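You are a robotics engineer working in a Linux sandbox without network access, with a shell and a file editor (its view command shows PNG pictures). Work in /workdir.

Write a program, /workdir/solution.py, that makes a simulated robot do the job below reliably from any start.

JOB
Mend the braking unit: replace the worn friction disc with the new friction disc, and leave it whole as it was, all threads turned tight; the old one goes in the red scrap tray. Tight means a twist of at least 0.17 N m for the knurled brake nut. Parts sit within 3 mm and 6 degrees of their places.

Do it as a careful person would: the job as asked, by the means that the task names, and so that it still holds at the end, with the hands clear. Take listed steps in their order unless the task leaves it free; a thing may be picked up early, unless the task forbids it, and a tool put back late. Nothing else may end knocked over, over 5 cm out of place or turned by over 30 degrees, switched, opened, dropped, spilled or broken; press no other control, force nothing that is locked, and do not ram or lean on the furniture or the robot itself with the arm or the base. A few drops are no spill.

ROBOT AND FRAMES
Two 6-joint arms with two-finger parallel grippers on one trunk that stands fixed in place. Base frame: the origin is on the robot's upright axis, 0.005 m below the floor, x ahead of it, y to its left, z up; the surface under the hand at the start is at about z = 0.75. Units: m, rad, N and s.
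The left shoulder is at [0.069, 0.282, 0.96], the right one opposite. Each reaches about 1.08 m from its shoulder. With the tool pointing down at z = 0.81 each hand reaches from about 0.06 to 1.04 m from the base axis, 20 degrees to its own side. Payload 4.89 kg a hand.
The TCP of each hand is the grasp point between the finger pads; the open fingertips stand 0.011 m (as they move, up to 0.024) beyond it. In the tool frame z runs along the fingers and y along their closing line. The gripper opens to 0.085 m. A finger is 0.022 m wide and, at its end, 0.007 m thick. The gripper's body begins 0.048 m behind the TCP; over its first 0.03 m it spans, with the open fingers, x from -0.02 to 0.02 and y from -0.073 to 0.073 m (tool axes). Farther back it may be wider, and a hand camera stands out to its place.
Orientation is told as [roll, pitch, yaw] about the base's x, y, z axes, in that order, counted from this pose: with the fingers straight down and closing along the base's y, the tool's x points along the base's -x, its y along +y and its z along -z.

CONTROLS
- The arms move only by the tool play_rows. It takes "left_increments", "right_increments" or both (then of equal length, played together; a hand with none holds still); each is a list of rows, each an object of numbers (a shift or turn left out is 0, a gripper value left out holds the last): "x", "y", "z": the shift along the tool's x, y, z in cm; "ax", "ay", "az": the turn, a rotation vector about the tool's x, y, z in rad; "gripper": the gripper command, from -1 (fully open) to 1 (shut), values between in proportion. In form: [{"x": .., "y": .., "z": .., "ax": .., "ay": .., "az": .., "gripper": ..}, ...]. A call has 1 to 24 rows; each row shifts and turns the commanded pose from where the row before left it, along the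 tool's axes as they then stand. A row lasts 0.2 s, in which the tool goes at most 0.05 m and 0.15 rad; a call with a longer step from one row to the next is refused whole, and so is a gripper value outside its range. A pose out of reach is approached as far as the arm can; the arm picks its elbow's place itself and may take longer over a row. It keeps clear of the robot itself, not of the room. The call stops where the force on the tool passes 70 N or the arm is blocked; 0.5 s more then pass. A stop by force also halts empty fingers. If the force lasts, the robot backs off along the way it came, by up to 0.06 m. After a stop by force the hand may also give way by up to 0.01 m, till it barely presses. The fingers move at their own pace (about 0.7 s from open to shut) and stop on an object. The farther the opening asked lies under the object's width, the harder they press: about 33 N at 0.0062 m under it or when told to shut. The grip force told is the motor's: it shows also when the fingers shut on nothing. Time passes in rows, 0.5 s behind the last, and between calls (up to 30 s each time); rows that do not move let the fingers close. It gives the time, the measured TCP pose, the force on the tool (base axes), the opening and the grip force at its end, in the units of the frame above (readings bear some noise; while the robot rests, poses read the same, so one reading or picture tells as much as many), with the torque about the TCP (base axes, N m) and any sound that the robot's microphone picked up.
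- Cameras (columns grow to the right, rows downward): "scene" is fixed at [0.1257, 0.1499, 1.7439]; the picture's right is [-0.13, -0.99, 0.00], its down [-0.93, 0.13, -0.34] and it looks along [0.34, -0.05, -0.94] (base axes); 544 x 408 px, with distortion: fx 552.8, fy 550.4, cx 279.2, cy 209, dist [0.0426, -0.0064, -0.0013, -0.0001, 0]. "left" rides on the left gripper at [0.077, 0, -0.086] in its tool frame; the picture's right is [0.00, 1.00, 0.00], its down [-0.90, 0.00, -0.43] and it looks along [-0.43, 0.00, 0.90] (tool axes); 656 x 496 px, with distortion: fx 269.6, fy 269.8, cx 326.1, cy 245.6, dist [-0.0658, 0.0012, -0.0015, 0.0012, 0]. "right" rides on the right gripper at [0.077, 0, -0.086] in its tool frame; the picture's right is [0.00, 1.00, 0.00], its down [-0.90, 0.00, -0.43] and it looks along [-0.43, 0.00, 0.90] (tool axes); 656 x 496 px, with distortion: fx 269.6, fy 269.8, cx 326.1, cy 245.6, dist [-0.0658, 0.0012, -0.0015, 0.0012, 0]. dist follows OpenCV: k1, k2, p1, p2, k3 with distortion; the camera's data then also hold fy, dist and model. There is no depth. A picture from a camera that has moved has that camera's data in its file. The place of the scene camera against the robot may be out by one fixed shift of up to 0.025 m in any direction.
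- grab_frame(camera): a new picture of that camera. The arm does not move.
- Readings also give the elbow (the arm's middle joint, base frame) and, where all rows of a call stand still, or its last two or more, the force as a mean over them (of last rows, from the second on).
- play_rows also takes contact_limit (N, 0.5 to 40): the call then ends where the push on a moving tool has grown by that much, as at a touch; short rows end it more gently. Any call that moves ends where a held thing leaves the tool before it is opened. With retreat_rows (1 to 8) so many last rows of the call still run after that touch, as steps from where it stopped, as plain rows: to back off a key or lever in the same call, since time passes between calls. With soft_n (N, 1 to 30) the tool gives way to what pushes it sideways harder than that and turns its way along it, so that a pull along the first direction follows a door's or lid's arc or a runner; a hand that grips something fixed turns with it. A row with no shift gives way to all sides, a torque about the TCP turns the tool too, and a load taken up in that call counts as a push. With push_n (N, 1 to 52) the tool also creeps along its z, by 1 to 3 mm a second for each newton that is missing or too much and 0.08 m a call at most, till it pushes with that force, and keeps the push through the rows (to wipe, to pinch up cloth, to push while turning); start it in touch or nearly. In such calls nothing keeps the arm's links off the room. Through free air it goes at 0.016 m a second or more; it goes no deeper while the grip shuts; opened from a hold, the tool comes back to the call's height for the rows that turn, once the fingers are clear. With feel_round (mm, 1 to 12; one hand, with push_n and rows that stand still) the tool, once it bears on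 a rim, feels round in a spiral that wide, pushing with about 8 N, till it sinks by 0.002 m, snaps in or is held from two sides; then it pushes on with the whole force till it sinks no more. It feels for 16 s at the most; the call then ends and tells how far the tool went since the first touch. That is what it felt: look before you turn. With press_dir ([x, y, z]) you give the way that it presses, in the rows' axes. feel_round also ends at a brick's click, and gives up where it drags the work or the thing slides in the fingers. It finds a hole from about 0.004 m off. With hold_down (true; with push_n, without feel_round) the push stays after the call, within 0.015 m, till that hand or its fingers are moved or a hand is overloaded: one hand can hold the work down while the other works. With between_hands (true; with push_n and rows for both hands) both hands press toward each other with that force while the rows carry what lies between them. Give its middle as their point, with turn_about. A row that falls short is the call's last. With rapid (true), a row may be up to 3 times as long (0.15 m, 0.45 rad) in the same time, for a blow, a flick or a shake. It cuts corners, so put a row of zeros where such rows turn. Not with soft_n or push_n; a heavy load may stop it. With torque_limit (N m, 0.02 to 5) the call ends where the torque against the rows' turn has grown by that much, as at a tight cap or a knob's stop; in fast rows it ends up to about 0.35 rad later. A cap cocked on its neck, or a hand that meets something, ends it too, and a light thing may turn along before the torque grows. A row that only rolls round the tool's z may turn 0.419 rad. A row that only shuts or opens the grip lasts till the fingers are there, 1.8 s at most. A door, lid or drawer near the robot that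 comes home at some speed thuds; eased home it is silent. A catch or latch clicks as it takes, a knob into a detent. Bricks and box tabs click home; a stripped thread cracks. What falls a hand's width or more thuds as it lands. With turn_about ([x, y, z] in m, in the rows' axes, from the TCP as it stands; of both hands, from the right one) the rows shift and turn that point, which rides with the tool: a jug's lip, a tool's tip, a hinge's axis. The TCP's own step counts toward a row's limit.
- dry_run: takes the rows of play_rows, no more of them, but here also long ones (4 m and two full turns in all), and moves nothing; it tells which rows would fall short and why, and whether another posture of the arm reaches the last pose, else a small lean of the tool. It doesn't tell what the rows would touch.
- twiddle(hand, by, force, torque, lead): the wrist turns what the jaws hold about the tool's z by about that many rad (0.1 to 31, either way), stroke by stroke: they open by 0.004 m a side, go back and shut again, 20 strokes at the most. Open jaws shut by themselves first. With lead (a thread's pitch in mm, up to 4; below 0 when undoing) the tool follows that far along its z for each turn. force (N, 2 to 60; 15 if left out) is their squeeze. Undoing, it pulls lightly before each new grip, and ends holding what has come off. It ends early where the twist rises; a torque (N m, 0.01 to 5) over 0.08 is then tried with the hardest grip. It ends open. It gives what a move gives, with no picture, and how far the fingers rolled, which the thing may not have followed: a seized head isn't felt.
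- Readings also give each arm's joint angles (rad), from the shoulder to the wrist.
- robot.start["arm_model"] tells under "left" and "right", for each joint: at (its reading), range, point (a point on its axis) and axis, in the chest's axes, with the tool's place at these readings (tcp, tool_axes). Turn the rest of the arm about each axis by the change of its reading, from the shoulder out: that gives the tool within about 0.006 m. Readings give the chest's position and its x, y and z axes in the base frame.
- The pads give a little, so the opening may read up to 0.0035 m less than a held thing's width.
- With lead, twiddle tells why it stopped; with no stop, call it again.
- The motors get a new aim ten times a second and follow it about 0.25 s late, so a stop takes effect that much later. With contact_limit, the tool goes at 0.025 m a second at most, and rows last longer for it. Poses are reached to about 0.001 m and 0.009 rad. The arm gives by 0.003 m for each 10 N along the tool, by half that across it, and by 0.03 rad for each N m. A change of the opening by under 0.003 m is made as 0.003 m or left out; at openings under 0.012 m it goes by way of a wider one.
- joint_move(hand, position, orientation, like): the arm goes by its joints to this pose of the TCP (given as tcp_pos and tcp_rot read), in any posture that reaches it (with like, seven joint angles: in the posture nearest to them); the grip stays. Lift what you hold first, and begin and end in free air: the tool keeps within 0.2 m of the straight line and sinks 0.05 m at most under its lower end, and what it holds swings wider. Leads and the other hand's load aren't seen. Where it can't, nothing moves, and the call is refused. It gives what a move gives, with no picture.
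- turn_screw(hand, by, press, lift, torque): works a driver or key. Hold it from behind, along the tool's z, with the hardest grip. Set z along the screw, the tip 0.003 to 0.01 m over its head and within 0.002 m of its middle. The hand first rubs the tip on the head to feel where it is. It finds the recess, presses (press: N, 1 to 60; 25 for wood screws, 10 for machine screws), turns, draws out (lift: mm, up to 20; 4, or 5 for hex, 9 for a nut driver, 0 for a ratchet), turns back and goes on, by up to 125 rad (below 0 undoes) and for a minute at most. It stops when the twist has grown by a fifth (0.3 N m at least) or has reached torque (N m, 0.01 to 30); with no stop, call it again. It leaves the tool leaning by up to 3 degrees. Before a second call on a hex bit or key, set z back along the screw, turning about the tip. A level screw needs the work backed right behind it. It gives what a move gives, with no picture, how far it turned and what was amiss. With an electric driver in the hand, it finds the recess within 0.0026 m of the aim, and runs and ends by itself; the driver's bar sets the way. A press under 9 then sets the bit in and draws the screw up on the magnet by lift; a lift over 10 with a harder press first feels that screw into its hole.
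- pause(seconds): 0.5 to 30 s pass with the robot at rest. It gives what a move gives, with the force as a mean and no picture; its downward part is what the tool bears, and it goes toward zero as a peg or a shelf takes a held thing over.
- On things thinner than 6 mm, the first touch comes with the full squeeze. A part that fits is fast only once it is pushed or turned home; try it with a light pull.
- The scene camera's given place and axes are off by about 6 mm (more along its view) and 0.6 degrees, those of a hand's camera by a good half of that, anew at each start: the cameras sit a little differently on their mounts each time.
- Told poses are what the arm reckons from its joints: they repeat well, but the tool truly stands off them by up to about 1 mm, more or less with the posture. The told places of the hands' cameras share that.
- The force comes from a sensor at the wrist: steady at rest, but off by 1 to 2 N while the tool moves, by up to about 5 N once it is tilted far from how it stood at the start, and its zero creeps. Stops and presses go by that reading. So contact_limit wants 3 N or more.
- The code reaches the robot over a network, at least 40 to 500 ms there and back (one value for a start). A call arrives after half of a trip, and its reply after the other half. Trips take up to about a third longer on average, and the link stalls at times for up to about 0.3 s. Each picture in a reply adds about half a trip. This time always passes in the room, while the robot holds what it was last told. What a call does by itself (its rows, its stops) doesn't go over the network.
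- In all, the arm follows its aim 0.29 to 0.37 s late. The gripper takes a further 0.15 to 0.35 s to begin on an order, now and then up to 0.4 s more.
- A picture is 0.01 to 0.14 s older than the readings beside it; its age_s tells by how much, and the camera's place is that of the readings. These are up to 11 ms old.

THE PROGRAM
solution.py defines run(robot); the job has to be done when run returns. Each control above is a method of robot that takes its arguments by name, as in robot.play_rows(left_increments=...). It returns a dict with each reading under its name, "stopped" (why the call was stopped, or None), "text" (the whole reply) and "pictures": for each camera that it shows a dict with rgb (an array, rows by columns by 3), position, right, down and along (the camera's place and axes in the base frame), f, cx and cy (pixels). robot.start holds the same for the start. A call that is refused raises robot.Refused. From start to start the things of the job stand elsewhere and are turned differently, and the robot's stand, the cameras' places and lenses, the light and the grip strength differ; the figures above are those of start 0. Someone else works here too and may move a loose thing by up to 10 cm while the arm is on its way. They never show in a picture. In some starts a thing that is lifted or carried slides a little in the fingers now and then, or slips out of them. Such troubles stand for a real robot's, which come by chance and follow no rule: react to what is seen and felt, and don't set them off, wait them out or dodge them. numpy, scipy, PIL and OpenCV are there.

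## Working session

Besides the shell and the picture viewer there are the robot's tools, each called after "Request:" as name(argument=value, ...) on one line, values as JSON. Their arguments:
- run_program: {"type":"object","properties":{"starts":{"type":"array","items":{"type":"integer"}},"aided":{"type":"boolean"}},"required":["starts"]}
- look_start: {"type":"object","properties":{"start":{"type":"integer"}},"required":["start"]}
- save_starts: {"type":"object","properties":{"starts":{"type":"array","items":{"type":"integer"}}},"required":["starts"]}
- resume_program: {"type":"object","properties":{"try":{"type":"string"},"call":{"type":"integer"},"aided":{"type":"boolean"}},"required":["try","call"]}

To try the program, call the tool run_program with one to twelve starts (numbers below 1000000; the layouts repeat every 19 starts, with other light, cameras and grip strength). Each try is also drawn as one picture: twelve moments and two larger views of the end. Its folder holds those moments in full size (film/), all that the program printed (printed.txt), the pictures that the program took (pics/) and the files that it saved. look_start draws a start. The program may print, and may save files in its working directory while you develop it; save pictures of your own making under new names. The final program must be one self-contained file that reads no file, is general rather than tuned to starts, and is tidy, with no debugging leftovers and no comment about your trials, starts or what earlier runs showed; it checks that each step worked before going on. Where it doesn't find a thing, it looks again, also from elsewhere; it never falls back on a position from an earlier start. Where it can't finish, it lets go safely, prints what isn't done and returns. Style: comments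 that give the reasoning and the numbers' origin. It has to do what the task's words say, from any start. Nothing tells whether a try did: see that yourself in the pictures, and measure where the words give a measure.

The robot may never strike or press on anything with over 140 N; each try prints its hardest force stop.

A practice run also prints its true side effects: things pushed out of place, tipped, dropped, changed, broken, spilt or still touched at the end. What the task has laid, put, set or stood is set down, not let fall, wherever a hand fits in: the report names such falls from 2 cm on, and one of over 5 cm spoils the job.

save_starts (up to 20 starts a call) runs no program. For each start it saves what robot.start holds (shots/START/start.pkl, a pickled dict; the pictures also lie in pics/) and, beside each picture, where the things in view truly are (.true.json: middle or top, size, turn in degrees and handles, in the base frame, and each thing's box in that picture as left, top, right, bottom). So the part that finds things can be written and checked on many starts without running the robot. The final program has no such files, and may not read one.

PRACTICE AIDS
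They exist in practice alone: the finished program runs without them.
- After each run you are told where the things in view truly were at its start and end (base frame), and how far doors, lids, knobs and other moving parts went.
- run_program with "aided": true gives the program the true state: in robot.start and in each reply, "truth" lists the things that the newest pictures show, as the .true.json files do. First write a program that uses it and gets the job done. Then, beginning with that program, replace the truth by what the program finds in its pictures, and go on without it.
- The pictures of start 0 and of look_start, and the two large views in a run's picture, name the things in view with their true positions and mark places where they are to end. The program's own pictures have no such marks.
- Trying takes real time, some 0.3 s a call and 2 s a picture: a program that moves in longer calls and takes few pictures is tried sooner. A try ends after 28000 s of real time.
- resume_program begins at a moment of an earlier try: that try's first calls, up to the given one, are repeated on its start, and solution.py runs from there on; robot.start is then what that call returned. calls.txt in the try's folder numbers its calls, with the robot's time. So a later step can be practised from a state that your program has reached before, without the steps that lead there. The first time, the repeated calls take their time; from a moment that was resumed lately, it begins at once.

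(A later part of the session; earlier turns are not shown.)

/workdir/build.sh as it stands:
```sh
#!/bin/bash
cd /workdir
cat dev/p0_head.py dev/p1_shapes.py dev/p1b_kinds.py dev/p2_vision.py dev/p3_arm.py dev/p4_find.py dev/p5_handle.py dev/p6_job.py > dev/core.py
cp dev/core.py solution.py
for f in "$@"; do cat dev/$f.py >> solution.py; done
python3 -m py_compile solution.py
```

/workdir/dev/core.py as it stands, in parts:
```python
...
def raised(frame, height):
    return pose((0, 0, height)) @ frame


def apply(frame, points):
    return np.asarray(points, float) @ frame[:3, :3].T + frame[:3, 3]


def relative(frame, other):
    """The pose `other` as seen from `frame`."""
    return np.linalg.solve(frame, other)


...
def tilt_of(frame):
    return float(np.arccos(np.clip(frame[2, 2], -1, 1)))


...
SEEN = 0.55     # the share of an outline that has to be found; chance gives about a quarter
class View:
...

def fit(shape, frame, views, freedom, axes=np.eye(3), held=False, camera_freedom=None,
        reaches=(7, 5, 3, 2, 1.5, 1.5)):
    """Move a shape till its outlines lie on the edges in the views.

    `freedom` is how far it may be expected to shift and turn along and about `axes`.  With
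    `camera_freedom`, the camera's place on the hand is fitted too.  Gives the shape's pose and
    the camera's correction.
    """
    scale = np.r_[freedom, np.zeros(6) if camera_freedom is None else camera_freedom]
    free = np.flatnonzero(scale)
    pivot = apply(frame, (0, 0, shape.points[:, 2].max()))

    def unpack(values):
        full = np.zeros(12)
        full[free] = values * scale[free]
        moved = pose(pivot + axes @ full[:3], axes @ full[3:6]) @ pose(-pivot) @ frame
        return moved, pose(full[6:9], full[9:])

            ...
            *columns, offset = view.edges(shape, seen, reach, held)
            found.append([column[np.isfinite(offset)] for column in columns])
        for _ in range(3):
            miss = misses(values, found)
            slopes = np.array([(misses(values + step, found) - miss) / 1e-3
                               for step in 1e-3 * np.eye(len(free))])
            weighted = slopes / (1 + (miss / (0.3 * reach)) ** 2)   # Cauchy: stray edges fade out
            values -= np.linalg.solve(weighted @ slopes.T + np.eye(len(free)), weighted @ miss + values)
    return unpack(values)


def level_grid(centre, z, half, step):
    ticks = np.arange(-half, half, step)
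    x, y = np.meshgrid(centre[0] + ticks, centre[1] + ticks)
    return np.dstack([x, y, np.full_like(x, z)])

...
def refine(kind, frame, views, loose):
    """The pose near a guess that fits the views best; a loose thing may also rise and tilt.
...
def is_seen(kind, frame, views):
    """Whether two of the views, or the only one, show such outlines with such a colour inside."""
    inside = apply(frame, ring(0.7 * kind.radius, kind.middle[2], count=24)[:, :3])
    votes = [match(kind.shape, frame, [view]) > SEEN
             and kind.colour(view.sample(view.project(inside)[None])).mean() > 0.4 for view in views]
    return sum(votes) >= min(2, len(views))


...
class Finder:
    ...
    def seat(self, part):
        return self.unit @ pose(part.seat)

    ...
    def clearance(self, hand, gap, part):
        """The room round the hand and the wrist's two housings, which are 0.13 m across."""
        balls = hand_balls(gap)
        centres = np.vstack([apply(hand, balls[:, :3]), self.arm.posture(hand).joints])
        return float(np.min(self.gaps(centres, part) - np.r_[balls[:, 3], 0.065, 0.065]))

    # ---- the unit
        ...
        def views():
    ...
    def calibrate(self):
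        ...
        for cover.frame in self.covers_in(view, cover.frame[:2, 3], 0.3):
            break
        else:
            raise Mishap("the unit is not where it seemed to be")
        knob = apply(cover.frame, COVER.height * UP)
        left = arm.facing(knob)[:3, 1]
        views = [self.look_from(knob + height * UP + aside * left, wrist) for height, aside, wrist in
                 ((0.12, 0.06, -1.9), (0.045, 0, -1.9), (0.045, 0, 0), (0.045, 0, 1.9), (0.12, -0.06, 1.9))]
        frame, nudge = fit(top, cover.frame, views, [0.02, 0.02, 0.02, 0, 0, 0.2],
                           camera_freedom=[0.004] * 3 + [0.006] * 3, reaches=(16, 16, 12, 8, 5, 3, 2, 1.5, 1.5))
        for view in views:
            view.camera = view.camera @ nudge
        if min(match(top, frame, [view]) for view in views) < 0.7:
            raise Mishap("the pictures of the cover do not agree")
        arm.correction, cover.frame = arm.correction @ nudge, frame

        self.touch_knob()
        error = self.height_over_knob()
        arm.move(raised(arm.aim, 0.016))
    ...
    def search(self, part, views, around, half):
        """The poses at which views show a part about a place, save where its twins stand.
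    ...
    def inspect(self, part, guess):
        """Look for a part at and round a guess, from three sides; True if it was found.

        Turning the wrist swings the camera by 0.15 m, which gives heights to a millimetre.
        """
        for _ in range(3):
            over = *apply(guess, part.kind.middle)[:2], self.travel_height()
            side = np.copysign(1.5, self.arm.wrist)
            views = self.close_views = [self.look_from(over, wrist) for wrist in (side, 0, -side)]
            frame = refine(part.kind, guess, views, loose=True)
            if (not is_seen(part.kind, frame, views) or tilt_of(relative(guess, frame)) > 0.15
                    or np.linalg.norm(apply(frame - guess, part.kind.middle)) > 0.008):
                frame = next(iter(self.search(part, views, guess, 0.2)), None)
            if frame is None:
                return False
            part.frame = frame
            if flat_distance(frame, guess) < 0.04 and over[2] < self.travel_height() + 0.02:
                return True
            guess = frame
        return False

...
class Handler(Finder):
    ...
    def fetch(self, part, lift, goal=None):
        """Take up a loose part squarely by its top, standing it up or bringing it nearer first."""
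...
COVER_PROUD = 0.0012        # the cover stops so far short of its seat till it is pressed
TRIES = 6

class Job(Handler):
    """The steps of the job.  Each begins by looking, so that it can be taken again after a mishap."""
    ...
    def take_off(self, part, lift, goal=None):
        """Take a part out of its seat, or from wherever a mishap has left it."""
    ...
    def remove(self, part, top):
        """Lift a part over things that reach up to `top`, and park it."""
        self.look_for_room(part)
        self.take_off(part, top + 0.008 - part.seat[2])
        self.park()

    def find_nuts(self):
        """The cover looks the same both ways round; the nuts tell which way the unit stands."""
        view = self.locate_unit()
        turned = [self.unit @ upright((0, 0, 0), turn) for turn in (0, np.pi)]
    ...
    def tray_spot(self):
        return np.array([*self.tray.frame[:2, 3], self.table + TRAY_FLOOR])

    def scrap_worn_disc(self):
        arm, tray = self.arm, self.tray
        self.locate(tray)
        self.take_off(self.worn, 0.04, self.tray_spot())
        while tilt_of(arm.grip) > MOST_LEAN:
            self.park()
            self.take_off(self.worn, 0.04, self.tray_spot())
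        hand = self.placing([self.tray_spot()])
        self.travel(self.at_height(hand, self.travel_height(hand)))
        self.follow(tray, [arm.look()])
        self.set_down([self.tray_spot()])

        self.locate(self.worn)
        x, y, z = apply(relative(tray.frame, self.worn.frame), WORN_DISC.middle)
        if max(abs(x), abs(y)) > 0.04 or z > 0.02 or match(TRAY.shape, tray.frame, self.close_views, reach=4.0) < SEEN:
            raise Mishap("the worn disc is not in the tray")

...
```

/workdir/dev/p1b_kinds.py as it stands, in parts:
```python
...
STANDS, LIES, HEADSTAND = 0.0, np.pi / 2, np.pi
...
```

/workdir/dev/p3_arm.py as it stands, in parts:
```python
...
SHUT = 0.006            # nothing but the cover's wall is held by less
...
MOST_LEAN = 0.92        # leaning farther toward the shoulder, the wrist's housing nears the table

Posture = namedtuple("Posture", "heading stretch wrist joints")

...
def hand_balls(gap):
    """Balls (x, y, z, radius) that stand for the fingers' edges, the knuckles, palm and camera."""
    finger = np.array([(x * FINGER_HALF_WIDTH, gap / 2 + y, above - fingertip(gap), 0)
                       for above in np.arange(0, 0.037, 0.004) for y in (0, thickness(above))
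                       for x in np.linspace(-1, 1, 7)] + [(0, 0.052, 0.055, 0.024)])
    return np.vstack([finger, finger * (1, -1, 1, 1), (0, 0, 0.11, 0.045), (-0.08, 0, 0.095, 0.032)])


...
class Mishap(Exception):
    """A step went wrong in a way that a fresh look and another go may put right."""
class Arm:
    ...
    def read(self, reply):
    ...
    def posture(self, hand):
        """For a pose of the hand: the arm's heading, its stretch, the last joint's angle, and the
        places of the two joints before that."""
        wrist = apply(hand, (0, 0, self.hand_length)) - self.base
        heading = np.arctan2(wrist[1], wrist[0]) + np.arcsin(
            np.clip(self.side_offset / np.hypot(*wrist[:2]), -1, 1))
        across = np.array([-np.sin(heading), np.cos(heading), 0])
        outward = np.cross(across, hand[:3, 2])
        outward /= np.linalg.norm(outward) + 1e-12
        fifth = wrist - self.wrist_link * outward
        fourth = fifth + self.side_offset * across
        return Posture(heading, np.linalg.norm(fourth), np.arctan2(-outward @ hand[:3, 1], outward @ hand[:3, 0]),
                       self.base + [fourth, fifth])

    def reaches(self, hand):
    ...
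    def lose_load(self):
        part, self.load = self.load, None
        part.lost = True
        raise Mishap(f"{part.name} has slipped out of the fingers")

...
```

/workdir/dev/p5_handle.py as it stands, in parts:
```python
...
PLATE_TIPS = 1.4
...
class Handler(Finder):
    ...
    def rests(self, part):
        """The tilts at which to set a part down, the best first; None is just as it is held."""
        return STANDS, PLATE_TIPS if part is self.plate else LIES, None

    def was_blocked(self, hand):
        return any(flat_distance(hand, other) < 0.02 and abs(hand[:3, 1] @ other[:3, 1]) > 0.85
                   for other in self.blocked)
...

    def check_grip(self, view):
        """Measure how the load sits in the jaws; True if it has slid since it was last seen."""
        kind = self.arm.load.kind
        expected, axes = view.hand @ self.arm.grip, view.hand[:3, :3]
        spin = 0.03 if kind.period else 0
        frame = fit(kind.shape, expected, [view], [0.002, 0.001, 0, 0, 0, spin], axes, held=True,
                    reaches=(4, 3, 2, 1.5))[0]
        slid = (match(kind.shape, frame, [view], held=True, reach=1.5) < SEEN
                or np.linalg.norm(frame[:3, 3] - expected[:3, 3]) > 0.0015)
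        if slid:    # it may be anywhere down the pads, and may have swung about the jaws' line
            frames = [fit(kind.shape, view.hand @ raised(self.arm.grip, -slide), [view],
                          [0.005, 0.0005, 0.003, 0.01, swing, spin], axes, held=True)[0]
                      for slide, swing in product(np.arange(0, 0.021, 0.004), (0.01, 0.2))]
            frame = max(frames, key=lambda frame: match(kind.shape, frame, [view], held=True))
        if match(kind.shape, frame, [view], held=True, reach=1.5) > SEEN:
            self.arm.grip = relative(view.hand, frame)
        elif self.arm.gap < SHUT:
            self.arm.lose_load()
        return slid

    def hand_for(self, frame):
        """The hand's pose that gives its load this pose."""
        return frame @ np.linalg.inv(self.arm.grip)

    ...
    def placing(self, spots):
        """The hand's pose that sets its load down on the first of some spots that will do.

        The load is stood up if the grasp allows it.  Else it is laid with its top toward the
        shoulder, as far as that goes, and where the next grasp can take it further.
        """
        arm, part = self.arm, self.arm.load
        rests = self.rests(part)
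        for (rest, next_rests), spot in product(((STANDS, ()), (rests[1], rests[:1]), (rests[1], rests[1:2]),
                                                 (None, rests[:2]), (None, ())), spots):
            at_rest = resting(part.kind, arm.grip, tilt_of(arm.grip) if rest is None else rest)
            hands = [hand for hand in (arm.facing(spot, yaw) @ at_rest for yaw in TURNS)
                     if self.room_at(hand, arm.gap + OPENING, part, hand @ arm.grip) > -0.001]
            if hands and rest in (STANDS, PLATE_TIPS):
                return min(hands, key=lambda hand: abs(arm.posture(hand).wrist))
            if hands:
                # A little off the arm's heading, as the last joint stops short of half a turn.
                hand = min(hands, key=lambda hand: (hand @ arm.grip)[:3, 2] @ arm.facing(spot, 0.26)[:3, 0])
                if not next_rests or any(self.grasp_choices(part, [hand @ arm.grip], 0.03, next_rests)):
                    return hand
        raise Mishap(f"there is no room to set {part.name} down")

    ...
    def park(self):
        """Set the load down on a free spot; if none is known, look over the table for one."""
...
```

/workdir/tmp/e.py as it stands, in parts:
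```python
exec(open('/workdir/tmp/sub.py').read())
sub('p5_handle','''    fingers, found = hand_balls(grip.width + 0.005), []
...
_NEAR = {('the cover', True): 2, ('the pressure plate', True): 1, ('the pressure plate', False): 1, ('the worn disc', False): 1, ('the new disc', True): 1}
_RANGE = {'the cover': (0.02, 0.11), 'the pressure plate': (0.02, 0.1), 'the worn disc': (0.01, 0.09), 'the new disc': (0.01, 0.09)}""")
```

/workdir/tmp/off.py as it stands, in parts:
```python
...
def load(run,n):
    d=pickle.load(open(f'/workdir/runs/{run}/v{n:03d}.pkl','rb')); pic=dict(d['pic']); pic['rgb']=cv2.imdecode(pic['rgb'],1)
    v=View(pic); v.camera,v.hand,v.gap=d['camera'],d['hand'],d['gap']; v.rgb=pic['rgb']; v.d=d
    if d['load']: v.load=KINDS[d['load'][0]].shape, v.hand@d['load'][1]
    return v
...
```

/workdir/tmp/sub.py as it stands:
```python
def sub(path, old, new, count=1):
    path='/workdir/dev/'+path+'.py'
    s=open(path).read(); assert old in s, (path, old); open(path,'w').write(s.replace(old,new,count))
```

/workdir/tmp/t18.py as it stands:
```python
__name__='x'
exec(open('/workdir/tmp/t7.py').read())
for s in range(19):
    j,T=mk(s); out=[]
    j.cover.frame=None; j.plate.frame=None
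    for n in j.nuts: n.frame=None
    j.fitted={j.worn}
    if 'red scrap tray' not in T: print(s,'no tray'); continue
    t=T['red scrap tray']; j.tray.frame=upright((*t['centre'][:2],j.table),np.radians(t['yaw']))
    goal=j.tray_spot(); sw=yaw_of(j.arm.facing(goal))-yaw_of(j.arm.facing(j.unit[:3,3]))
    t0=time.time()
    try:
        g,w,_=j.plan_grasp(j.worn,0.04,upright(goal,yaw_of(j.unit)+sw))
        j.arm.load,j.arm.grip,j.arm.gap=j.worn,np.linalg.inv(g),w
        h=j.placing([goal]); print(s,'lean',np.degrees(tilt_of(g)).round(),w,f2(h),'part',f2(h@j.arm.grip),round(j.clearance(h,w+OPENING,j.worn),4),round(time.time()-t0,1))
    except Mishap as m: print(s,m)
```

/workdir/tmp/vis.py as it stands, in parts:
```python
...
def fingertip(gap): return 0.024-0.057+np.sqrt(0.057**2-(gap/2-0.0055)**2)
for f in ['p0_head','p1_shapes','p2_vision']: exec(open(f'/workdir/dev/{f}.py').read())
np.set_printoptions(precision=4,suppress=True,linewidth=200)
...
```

```bash
cd /workdir && python3 - <<'E'
exec(open('tmp/sub.py').read())
s=open('dev/p5_handle.py').read()
a=s.index('    def check_grip(self, view):'); b=s.index('    def hand_for(self')
s=s[:a]+'''    def check_grip(self, view):
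        """Measure how the load sits in the jaws; True if it has slid since it was last seen."""
        arm, shape = self.arm, self.arm.load.kind.shape
        spin = 0.03 if arm.load.kind.period else 0
        merit = partial(match, shape, views=[view], held=True)
        fit_held = partial(fit, shape, views=[view], axes=view.hand[:3, :3], held=True)
        firm = fit_held(view.hand @ arm.grip, freedom=[0.002, 0.001, 0, 0, 0, spin], reaches=(4, 3, 2, 1.5))
        # It may be anywhere down the pads, and may have swung about the jaws' line.  So much
        # freedom always fits a little better, and has to win by a margin.
        loose = max((fit_held(view.hand @ raised(arm.grip, -slide), freedom=[0.005, 0.0005, 0.003, 0.01, swing, spin])
                     for slide, swing in product(np.arange(0, 0.021, 0.004), (0.01, 0.2))), key=merit)
        slid = merit(loose) > merit(firm) + 0.18
        frame = loose if slid else firm
        if merit(frame, reach=1.5) > SEEN:
            arm.grip = relative(view.hand, frame)
        elif arm.gap < SHUT:
            arm.lose_load()
        return slid

'''+s[b:]
open('dev/p5_handle.py','w').write(s)
sub('p5_handle','''        return STANDS, PLATE_TIPS if part is self.plate else LIES, None
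''','''        return STANDS, {self.plate: PLATE_TIPS, self.worn: HEADSTAND}.get(part, LIES), None
''')
sub('p5_handle','''        """The tilts at which to set a part down, the best first; None is just as it is held."""
''','''        """The tilts at which to set a part down, the best first; None is just as it is held.

        Scrap may as well lie on its face.
        """
''')
sub('p5_handle','if hands and rest in (STANDS, PLATE_TIPS):','if hands and rest not in (LIES, None):')
sub('p6_job','''        self.take_off(self.worn, 0.04, self.tray_spot())
        while tilt_of(arm.grip) > MOST_LEAN:
            self.park()
            self.take_off(self.worn, 0.04, self.tray_spot())
''','''        self.take_off(self.worn, 0.04, self.tray_spot())
        if MOST_LEAN < tilt_of(arm.grip) < np.pi - MOST_LEAN:
            raise Mishap("the worn disc cannot be laid flat with this grip")
''')
sub('p3_arm','(0, 0, 0.11, 0.045)','(0, 0, 0.11, 0.058)')
sub('p3_arm','''        """For a pose of the hand: the arm's heading, its stretch, the last joint's angle, and the
        places of the two joints before that."""''','''        """For a pose of the hand: the arm's heading, its stretch, the last joint's angle, and
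        points along the housing that joins forearm and wrist."""''')
sub('p3_arm','''        fourth = fifth + self.side_offset * across
        return Posture(heading, np.linalg.norm(fourth), np.arctan2(-outward @ hand[:3, 1], outward @ hand[:3, 0]),
                       self.base + [fourth, fifth])
''','''        fourth = fifth + self.side_offset * across
        return Posture(heading, np.linalg.norm(fourth), np.arctan2(-outward @ hand[:3, 1], outward @ hand[:3, 0]),
                       self.base + np.linspace(fifth, fourth + 0.05 * across, 4))
''')
sub('p3_arm','"heading stretch wrist joints"','"heading stretch wrist housing"')
sub('p4_find','''        """The room round the hand and the wrist's two housings, which are 0.13 m across."""
        balls = hand_balls(gap)
        centres = np.vstack([apply(hand, balls[:, :3]), self.arm.posture(hand).joints])
        return float(np.min(self.gaps(centres, part) - np.r_[balls[:, 3], 0.065, 0.065]))
''','''        """The room round the hand and the wrist's housing, which is 0.13 m across."""
        balls, housing = hand_balls(gap), self.arm.posture(hand).housing
        gaps = self.gaps(np.vstack([apply(hand, balls[:, :3]), housing]), part)
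        return float(np.min(gaps - np.r_[balls[:, 3], [0.065] * len(housing)]))
''')
sub('p4_find','''            frame = refine(part.kind, guess, views, loose=True)
            if (not is_seen(part.kind, frame, views) or tilt_of(relative(guess, frame)) > 0.15
                    or np.linalg.norm(apply(frame - guess, part.kind.middle)) > 0.008):
                frame = next(iter(self.search(part, views, guess, 0.2)), None)
''','''            frame = refine(part.kind, guess, views, loose=True)
            seen = is_seen(part.kind, frame, views)
            if (not seen or tilt_of(relative(guess, frame)) > 0.15
                    or np.linalg.norm(apply(frame - guess, part.kind.middle)) > 0.008):
                frame = next(iter(self.search(part, views, guess, 0.2)), frame if seen else None)
''')
E
./build.sh debug; python3 tmp/t7.py; python3 tmp/t16.py | grep -v '^   place' | cut -c1-170
```

```text
0 cover lean0 w0.026 tip72.5 q6-0.1 room10 0.7s | press lean0 w0.042 tip9.0 q6-0.1 room10 0.3s | worn  lean0 w0.028 tip11.0 q6-0.1 room4 0.5s | new d lean0 w0.028 tip11.0 q60.1 room21 0.3s
1 cover lean0 w0.026 tip72.5 q6-0.1 room10 0.7s | press lean0 w0.042 tip9.0 q6-0.4 room10 0.3s | worn  lean0 w0.028 tip11.0 q60.1 room5 0.5s | new d lean0 w0.028 tip11.0 q60.1 room21 0.3s
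2 cover lean0 w0.026 tip72.5 q6-0.1 room10 0.7s | press lean0 w0.042 tip9.0 q60.1 room10 0.3s | worn  lean0 w0.028 tip11.0 q6-0.4 room5 0.5s | new d lean0 w0.028 tip11.0 q6-0.1 room21 0.3s
3 cover lean0 w0.026 tip72.5 q60.1 room10 0.7s | press lean0 w0.042 tip9.0 q6-0.2 room10 0.3s | worn  lean0 w0.028 tip11.0 q60.4 room4 0.5s | new d lean0 w0.028 tip11.0 q60.0 room21 0.3s
4 cover lean0 w0.026 tip72.5 q6-0.1 room10 0.7s | press lean0 w0.042 tip9.0 q60.1 room10 0.2s | worn  lean0 w0.028 tip11.0 q60.1 room4 0.5s | new d lean0 w0.028 tip11.0 q6-0.1 room21 0.3s
5 cover lean0 w0.026 tip72.5 q60.0 room10 0.7s | press lean0 w0.042 tip9.0 q6-0.5 room10 0.3s | worn  lean0 w0.028 tip11.0 q60.0 room4 0.5s | new d lean0 w0.028 tip11.0 q6-0.1 room21 0.3s
6 cover lean0 w0.026 tip72.5 q60.1 room10 0.7s | press lean0 w0.042 tip9.0 q60.1 room10 0.3s | worn  lean0 w0.028 tip11.0 q60.1 room4 0.5s | new d lean0 w0.028 tip11.0 q60.0 room21 0.3s
7 cover lean0 w0.026 tip72.5 q60.1 room10 0.7s | press lean0 w0.042 tip9.0 q6-0.2 room10 0.3s | worn  lean0 w0.028 tip11.0 q60.3 room5 0.5s | new d lean0 w0.028 tip11.0 q6-0.1 room21 0.3s
8 cover lean0 w0.026 tip72.5 q6-0.1 room10 0.7s | press lean0 w0.042 tip9.0 q60.4 room10 0.2s | worn  lean0 w0.028 tip11.0 q6-0.1 room5 0.4s | new d lean45 w0.028 tip11.3 q6-0.2 room20 0.1s
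9 cover lean0 w0.026 tip72.5 q6-0.1 room10 0.6s | press lean0 w0.042 tip9.0 q6-0.4 room10 0.2s | new d lean0 w0.028 tip11.0 q6-0.1 room21 0.2s
10 cover lean0 w0.026 tip72.5 q6-0.0 room10 0.7s | press lean0 w0.042 tip9.0 q6-0.3 room10 0.3s | worn  lean0 w0.028 tip11.0 q60.3 room4 0.4s | new d lean0 w0.028 tip11.0 q6-0.1 room21 0.2s
11 cover lean0 w0.026 tip72.5 q6-0.1 room10 0.7s | press lean0 w0.042 tip9.0 q60.4 room10 0.3s | worn  lean4 w0.028 tip11.2 q6-0.1 room5 0.6s | new d lean0 w0.028 tip11.0 q60.1 room21 0.3s
12 cover lean0 w0.026 tip72.5 q6-0.1 room10 0.6s | press lean0 w0.042 tip9.0 q6-0.1 room10 0.2s | new d lean0 w0.028 tip11.0 q60.1 room21 0.2s
13 cover lean0 w0.026 tip72.5 q60.0 room10 0.7s | press lean0 w0.042 tip9.0 q6-0.5 room10 0.3s | worn  lean0 w0.028 tip11.0 q60.0 room5 0.5s | new d lean0 w0.028 tip11.0 q6-0.1 room21 0.2s
14 cover lean0 w0.026 tip72.5 q6-0.1 room10 0.7s | press lean0 w0.042 tip9.0 q60.4 room10 0.3s | worn  lean0 w0.028 tip12.5 q60.2 room6 0.2s | new d lean0 w0.028 tip11.0 q6-0.0 room21 0.3s
15 cover lean0 w0.026 tip72.5 q6-0.1 room10 0.7s | press lean0 w0.042 tip9.0 q6-0.4 room10 0.3s | worn  lean0 w0.028 tip11.0 q60.2 room4 0.5s | new d lean0 w0.028 tip11.0 q60.1 room21 0.3s
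16 cover lean0 w0.026 tip72.5 q60.1 room10 0.7s | press lean0 w0.042 tip9.0 q60.1 room10 0.3s | worn  lean0 w0.028 tip11.0 q60.1 room4 0.5s | new d lean0 w0.028 tip11.0 q60.0 room21 0.3s
17 cover lean0 w0.026 tip72.5 q60.1 room10 0.7s | press lean0 w0.042 tip9.0 q6-0.2 room10 0.3s | worn  lean0 w0.028 tip11.0 q60.3 room5 0.5s | new d lean0 w0.028 tip11.0 q60.1 room21 0.3s
18 cover lean0 w0.026 tip72.5 q6-0.1 room10 0.7s | press lean0 w0.042 tip9.0 q6-0.4 room10 0.3s | worn  lean0 w0.028 tip11.0 q60.1 room4 0.5s | new d lean26 w0.028 tip11.6 q6-0.2 room21 0.1s
015_start38 the cover [0.5713 0.198  0.8311] y-124.6 t153.2
   grasp [ 0.0478 -0.0204 -0.0119] y-103.0 t135.0 0.0025 hand [0.595  0.2319 0.8648] y-58.9 t50.9 q6 -0.93 clutter 0.0 room 0.0402 0.8
   grasp [-0.004  -0.0175  0.088 ] y77.0 t90.0 0.026 hand [0.6946 0.4749 0.8134] y3.0 t0.1 q6 -0.25 clutter 0.0 room 0.0482 0.1
   grasp [-0.0027 -0.0119  0.0984] y-102.9 t37.5 0.026 hand [0.6161 0.4466 0.8075] y33.0 t52.5 q6 0.27 clutter 0.0 room 0.0268 0.0
   grasp [0.    0.    0.096] y90.0 t0.0 0.026 hand [0.6567 0.4729 0.8386] y15.9 t0.0 q6 -0.04 clutter 0.0 room 0.0734 0.8
015_start44 the cover [ 0.4859 -0.1936  0.8387] y-33.1 t154.0
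   grasp [ 0.0424 -0.0327 -0.0123] y-110.5 t116.2 0.0025 hand [ 0.5164 -0.1606  0.8705] y-64.3 t47.5 q6 -0.4 clutter 0.0 room 0.079 0.1
   grasp [ 0.0017 -0.0098  0.0985] y-80.4 t48.8 0.026 hand [0.5057 0.0117 0.8116] y29.9 t49.4 q6 1.03 clutter 0.0 room 0.0267 0.1
   grasp [0.    0.    0.096] y120.0 t0.0 0.026 hand [0.5533 0.0222 0.8463] y-21.3 t0.0 q6 0.09 clutter 0.0 room 0.0734 0.8
015_start47 the cover [0.7519 0.3161 0.8335] y103.4 t154.2
   grasp [-0.0082  0.0523 -0.0124] y23.7 t123.7 0.0025 hand [0.7152 0.2798 0.8506] y127.1 t30.4 q6 2.43 clutter 0.0 room 0.0668 0.1
   grasp [0.0141 0.0112 0.088 ] y-141.4 t90.0 0.026 hand [ 0.7513 -0.1746  0.8155] y-60.8 t15.0 q6 -0.45 clutter 0.0 room 0.0413 0.1
   grasp [0.0095 0.0076 0.0984] y38.6 t37.5 0.026 hand [ 0.6903 -0.126   0.8102] y-15.8 t52.5 q6 0.22 clutter 0.0 room 0.0268 0.0
   grasp [0.    0.    0.096] y-105.0 t0.0 0.026 hand [ 0.7368 -0.1392  0.8413] y-24.4 t0.0 q6 0.11 clutter 0.0 room 0.0734 0.8
015_start40 nut 3 [0.7953 0.2154 0.776 ] y-1.8 t180.0
   grasp [ 0.      0.     -0.0003] y0.0 t180.0 0.02 hand [0.7953 0.2154 0.7763] y-76.9 t0.0 q6 -1.25 clutter 0.0 room 0.0046 2.1
   grasp [-0.      0.0216 -0.0055] y90.0 t135.0 0.013 hand [0.6981 0.3159 0.7804] y2.7 t45.0 q6 -0.0 clutter 0.0 room 0.0072 0.4
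   grasp [0.     0.0168 0.02  ] y-90.1 t90.0 0.02 hand [0.7245 0.3158 0.7753] y-12.3 t0.1 q6 -0.26 clutter 0.0 room 0.0036 0.2
   grasp [0.     0.0155 0.0312] y-90.1 t37.5 0.02 hand [0.7042 0.3119 0.774 ] y-162.3 t52.5 q6 -2.9 clutter 0.0 room 0.0025 0.1
   grasp [0.     0.     0.0338] y-90.0 t0.0 0.02 hand [0.7196 0.3169 0.7827] y2.8 t0.0 q6 0.0 clutter 0.0 room 0.011 0.8
[('[ 0.3628 -0.133   0.7676] y-116.6 t180.0', [0.95, 0.96, 0.94])] 25.96082639694214
015_start43 the pressure plate [ 0.3628 -0.133   0.7676] y-116.6 t180.0
   grasp [ 0.0173 -0.0238 -0.0155] y-165.0 t131.2 0.031 hand [ 0.3365 -0.1461  0.7832] y137.3 t48.8 q6 -2.99 clutter 0.0 room 0.011 0.7
015_start48 nut 3 [0.4397 0.4563 0.7626] y28.8 t90.0
   grasp [-0.0116  0.0142  0.0145] y-50.9 t90.0 0.02 hand [0.4531 0.4509 0.7809] y-22.0 t0.0 q6 -0.81 clutter 0.0 room 0.0075 0.4
   grasp [-0.0098  0.012   0.0312] y-50.9 t37.5 0.02 hand [0.5226 0.5986 0.7757] y-127.7 t52.5 q6 -2.86 clutter 0.0 room 0.0025 0.1
   grasp [0.     0.     0.0338] y-45.0 t0.0 0.02 hand [0.5325 0.6114 0.7844] y43.2 t0.0 q6 0.1 clutter 0.0 room 0.011 0.8
015_start38 nut 1 [ 0.4084 -0.0192  0.7434] y-37.7 t0.1
   grasp [0.     0.     0.0338] y-26.6 t0.0 0.02 hand [ 0.4084 -0.0192  0.7772] y-64.3 t0.1 q6 -0.46 clutter 0.0 room 0.0113 0.9
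015_start41 the worn disc [ 0.6496 -0.0913  0.7388] y-145.6 t0.0
   grasp [0.     0.     0.0344] y30.0 t0.0 0.028 hand [ 0.6496 -0.0913  0.7731] y-115.6 t0.0 q6 -1.48 clutter 0.0 room 0.0133 0.6
015_start50 the new disc [0.8477 0.3682 0.7699] y180.0 t180.0
   grasp [-0.0099 -0.0099  0.0007] y45.0 t127.5 0.058 hand [0.8341 0.3717 0.7692] y165.5 t52.5 q6 2.83 clutter 0.06 room 0.0019 0.7
   grasp [-0.0151 -0.0151  0.023 ] y45.0 t90.0 0.028 hand [0.7158 0.0191 0.7987] y-50.8 t0.0 q6 -0.51 clutter 0.0 room 0.0285 0.0
   grasp [-0.0044 -0.0044  0.0366] y45.1 t37.5 0.028 hand [0.6779 0.0337 0.7836] y174.2 t52.5 q6 -2.91 clutter 0.0 room 0.0132 0.0
   grasp [0.     0.     0.0344] y45.0 t0.0 0.028 hand [0.7063 0.0308 0.7822] y-20.9 t0.0 q6 -0.0 clutter 0.0 room 0.012 0.5
015_start50 nut 1 [ 0.818  -0.0447  0.7602] y-23.3 t90.0
   grasp [ 0.0076 -0.015   0.02  ] y-63.3 t90.0 0.02 hand [ 0.8168 -0.0248  0.777 ] y-86.6 t0.1 q6 -1.13 clutter 0.0 room 0.0058 0.4
   grasp [ 0.007  -0.0139  0.0312] y116.8 t37.5 0.02 hand [0.6858 0.0403 0.7735] y174.7 t52.5 q6 -2.91 clutter 0.0 room 0.0025 0.1
   grasp [0.     0.     0.0338] y120.0 t0.0 0.02 hand [0.702  0.0388 0.7822] y-17.1 t0.0 q6 0.06 clutter 0.0 room 0.011 0.8
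```

```bash
cd /workdir && python3 - <<'E'
exec(open('tmp/sub.py').read())
import re
sub('p2_vision','''def fit(shape, frame, views, freedom, axes=np.eye(3), held=False, camera_freedom=None,
        reaches=(7, 5, 3, 2, 1.5, 1.5)):
    """Move a shape till its outlines lie on the edges in the views.

    `freedom` is how far it may be expected to shift and turn along and about `axes`.  With
    `camera_freedom`, the camera's place on the hand is fitted too.  Gives the shape's pose and
    the camera's correction.
    """
    scale = np.r_[freedom, np.zeros(6) if camera_freedom is None else camera_freedom]
''','''def fit_with_camera(shape, frame, views, freedom, camera_freedom, axes=np.eye(3), held=False,
                    reaches=(7, 5, 3, 2, 1.5, 1.5)):
    """Move a shape, and the camera on its mount, till the outlines lie on the edges in the views.

    `freedom` is how far the shape may be expected to shift and turn along and about `axes`, and
    `camera_freedom` the same for the camera.  Gives the shape's pose and the camera's correction.
    """
    scale = np.r_[freedom, camera_freedom]
''')
sub('p2_vision','''    return unpack(values)

''','''    return unpack(values)


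def fit(shape, frame, views, freedom, **options):
    return fit_with_camera(shape, frame, views, freedom, np.zeros(6), **options)[0]

''')
sub('p4_find','''        frame, nudge = fit(top, cover.frame, views, [0.02, 0.02, 0.02, 0, 0, 0.2],
                           camera_freedom=[0.004] * 3 + [0.006] * 3, reaches=(16, 16, 12, 8, 5, 3, 2, 1.5, 1.5))
''','''        frame, nudge = fit_with_camera(top, cover.frame, views, [0.02, 0.02, 0.02, 0, 0, 0.2],
                                       [0.004] * 3 + [0.006] * 3, reaches=(16, 16, 12, 8, 5, 3, 2, 1.5, 1.5))
''')
for f in ('p2_vision','p4_find','p5_handle','p6_job'):
    s=open(f'dev/{f}.py').read(); out=''; i=0
    for m in re.finditer(r'(?<![\w])fit\(',s):
        d=0;k=m.end()-1
        while True:
            d+= s[k]=='('; d-= s[k]==')'; k+=1
            if d==0: break
        if s[k:k+3]=='[0]': out+=s[i:k]; i=k+3
    open(f'dev/{f}.py','w').write(out+s[i:])
sub('p6_job','''        self.take_off(part, top + 0.008 - part.seat[2])
        self.park()
''','''        self.take_off(part, top + 0.008 - part.seat[2])
        self.park()
        if tilt_of(part.frame) > 0.3:       # left on its side, it could roll away
            self.fetch(part, 0.012)
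            self.park()
''')
sub('p6_job','TRIES = 6','TRIES = 8')
E
grep -n '[^_]fit(' dev/p*.py | wc -l; grep -n ')\[0\]' dev/p*.py
cat > dev/cov.py <<'E'

_NEAR.clear(); _NEAR.update({('the cover', False): 1}); _RANGE['the cover'] = (0.045, 0.1)
_steps = Job.steps
Job.steps = lambda self: [s for s in _steps(self) if s[0] in ('clear the way', 'find the unit', 'find the new disc', 'find the scrap tray', 'take the cover off', 'find the nuts', 'fit the cover', 'press the cover home', 'take the hand away')]
E
./build.sh debug drops cov; python3 tmp/t18.py | head -3
```

```text
9
dev/p2_vision.py:153:    return fit_with_camera(shape, frame, views, freedom, np.zeros(6), **options)[0]
dev/p4_find.py:46:            lowest = min(lowest, arm.load.kind.extent(hand @ arm.grip)[0])
dev/p4_find.py:211:                if part.kind.extent(frame)[0] > self.table - 0.006
dev/p5_handle.py:28:    return pose(-np.r_[apply(lean @ grip, kind.middle)[:2], kind.extent(lean @ grip)[0]]) @ lean
dev/p5_handle.py:80:        free = own | bare_table(self.close_views, grid, ~own)[0]
dev/p5_handle.py:248:        return (tilt_of(arm.grip) < lean and abs(apply(arm.grip, grip.height * UP)[0]) < offset
0 lean 0.0 0.028 [ 0.586  -0.145   0.7879] y-37.1 t0.0 part [ 0.586  -0.145   0.7535] y-67.1 t0.0 0.012 0.7
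1 lean 0.0 0.028 [ 0.565  -0.04    0.7809] y-31.0 t0.0 part [ 0.565  -0.04    0.7465] y-91.0 t0.0 0.012 0.6
2 lean 0.0 0.028 [ 0.602  -0.14    0.7919] y-36.0 t0.0 part [ 0.602  -0.14    0.7575] y-96.0 t0.0 0.012 0.6
```

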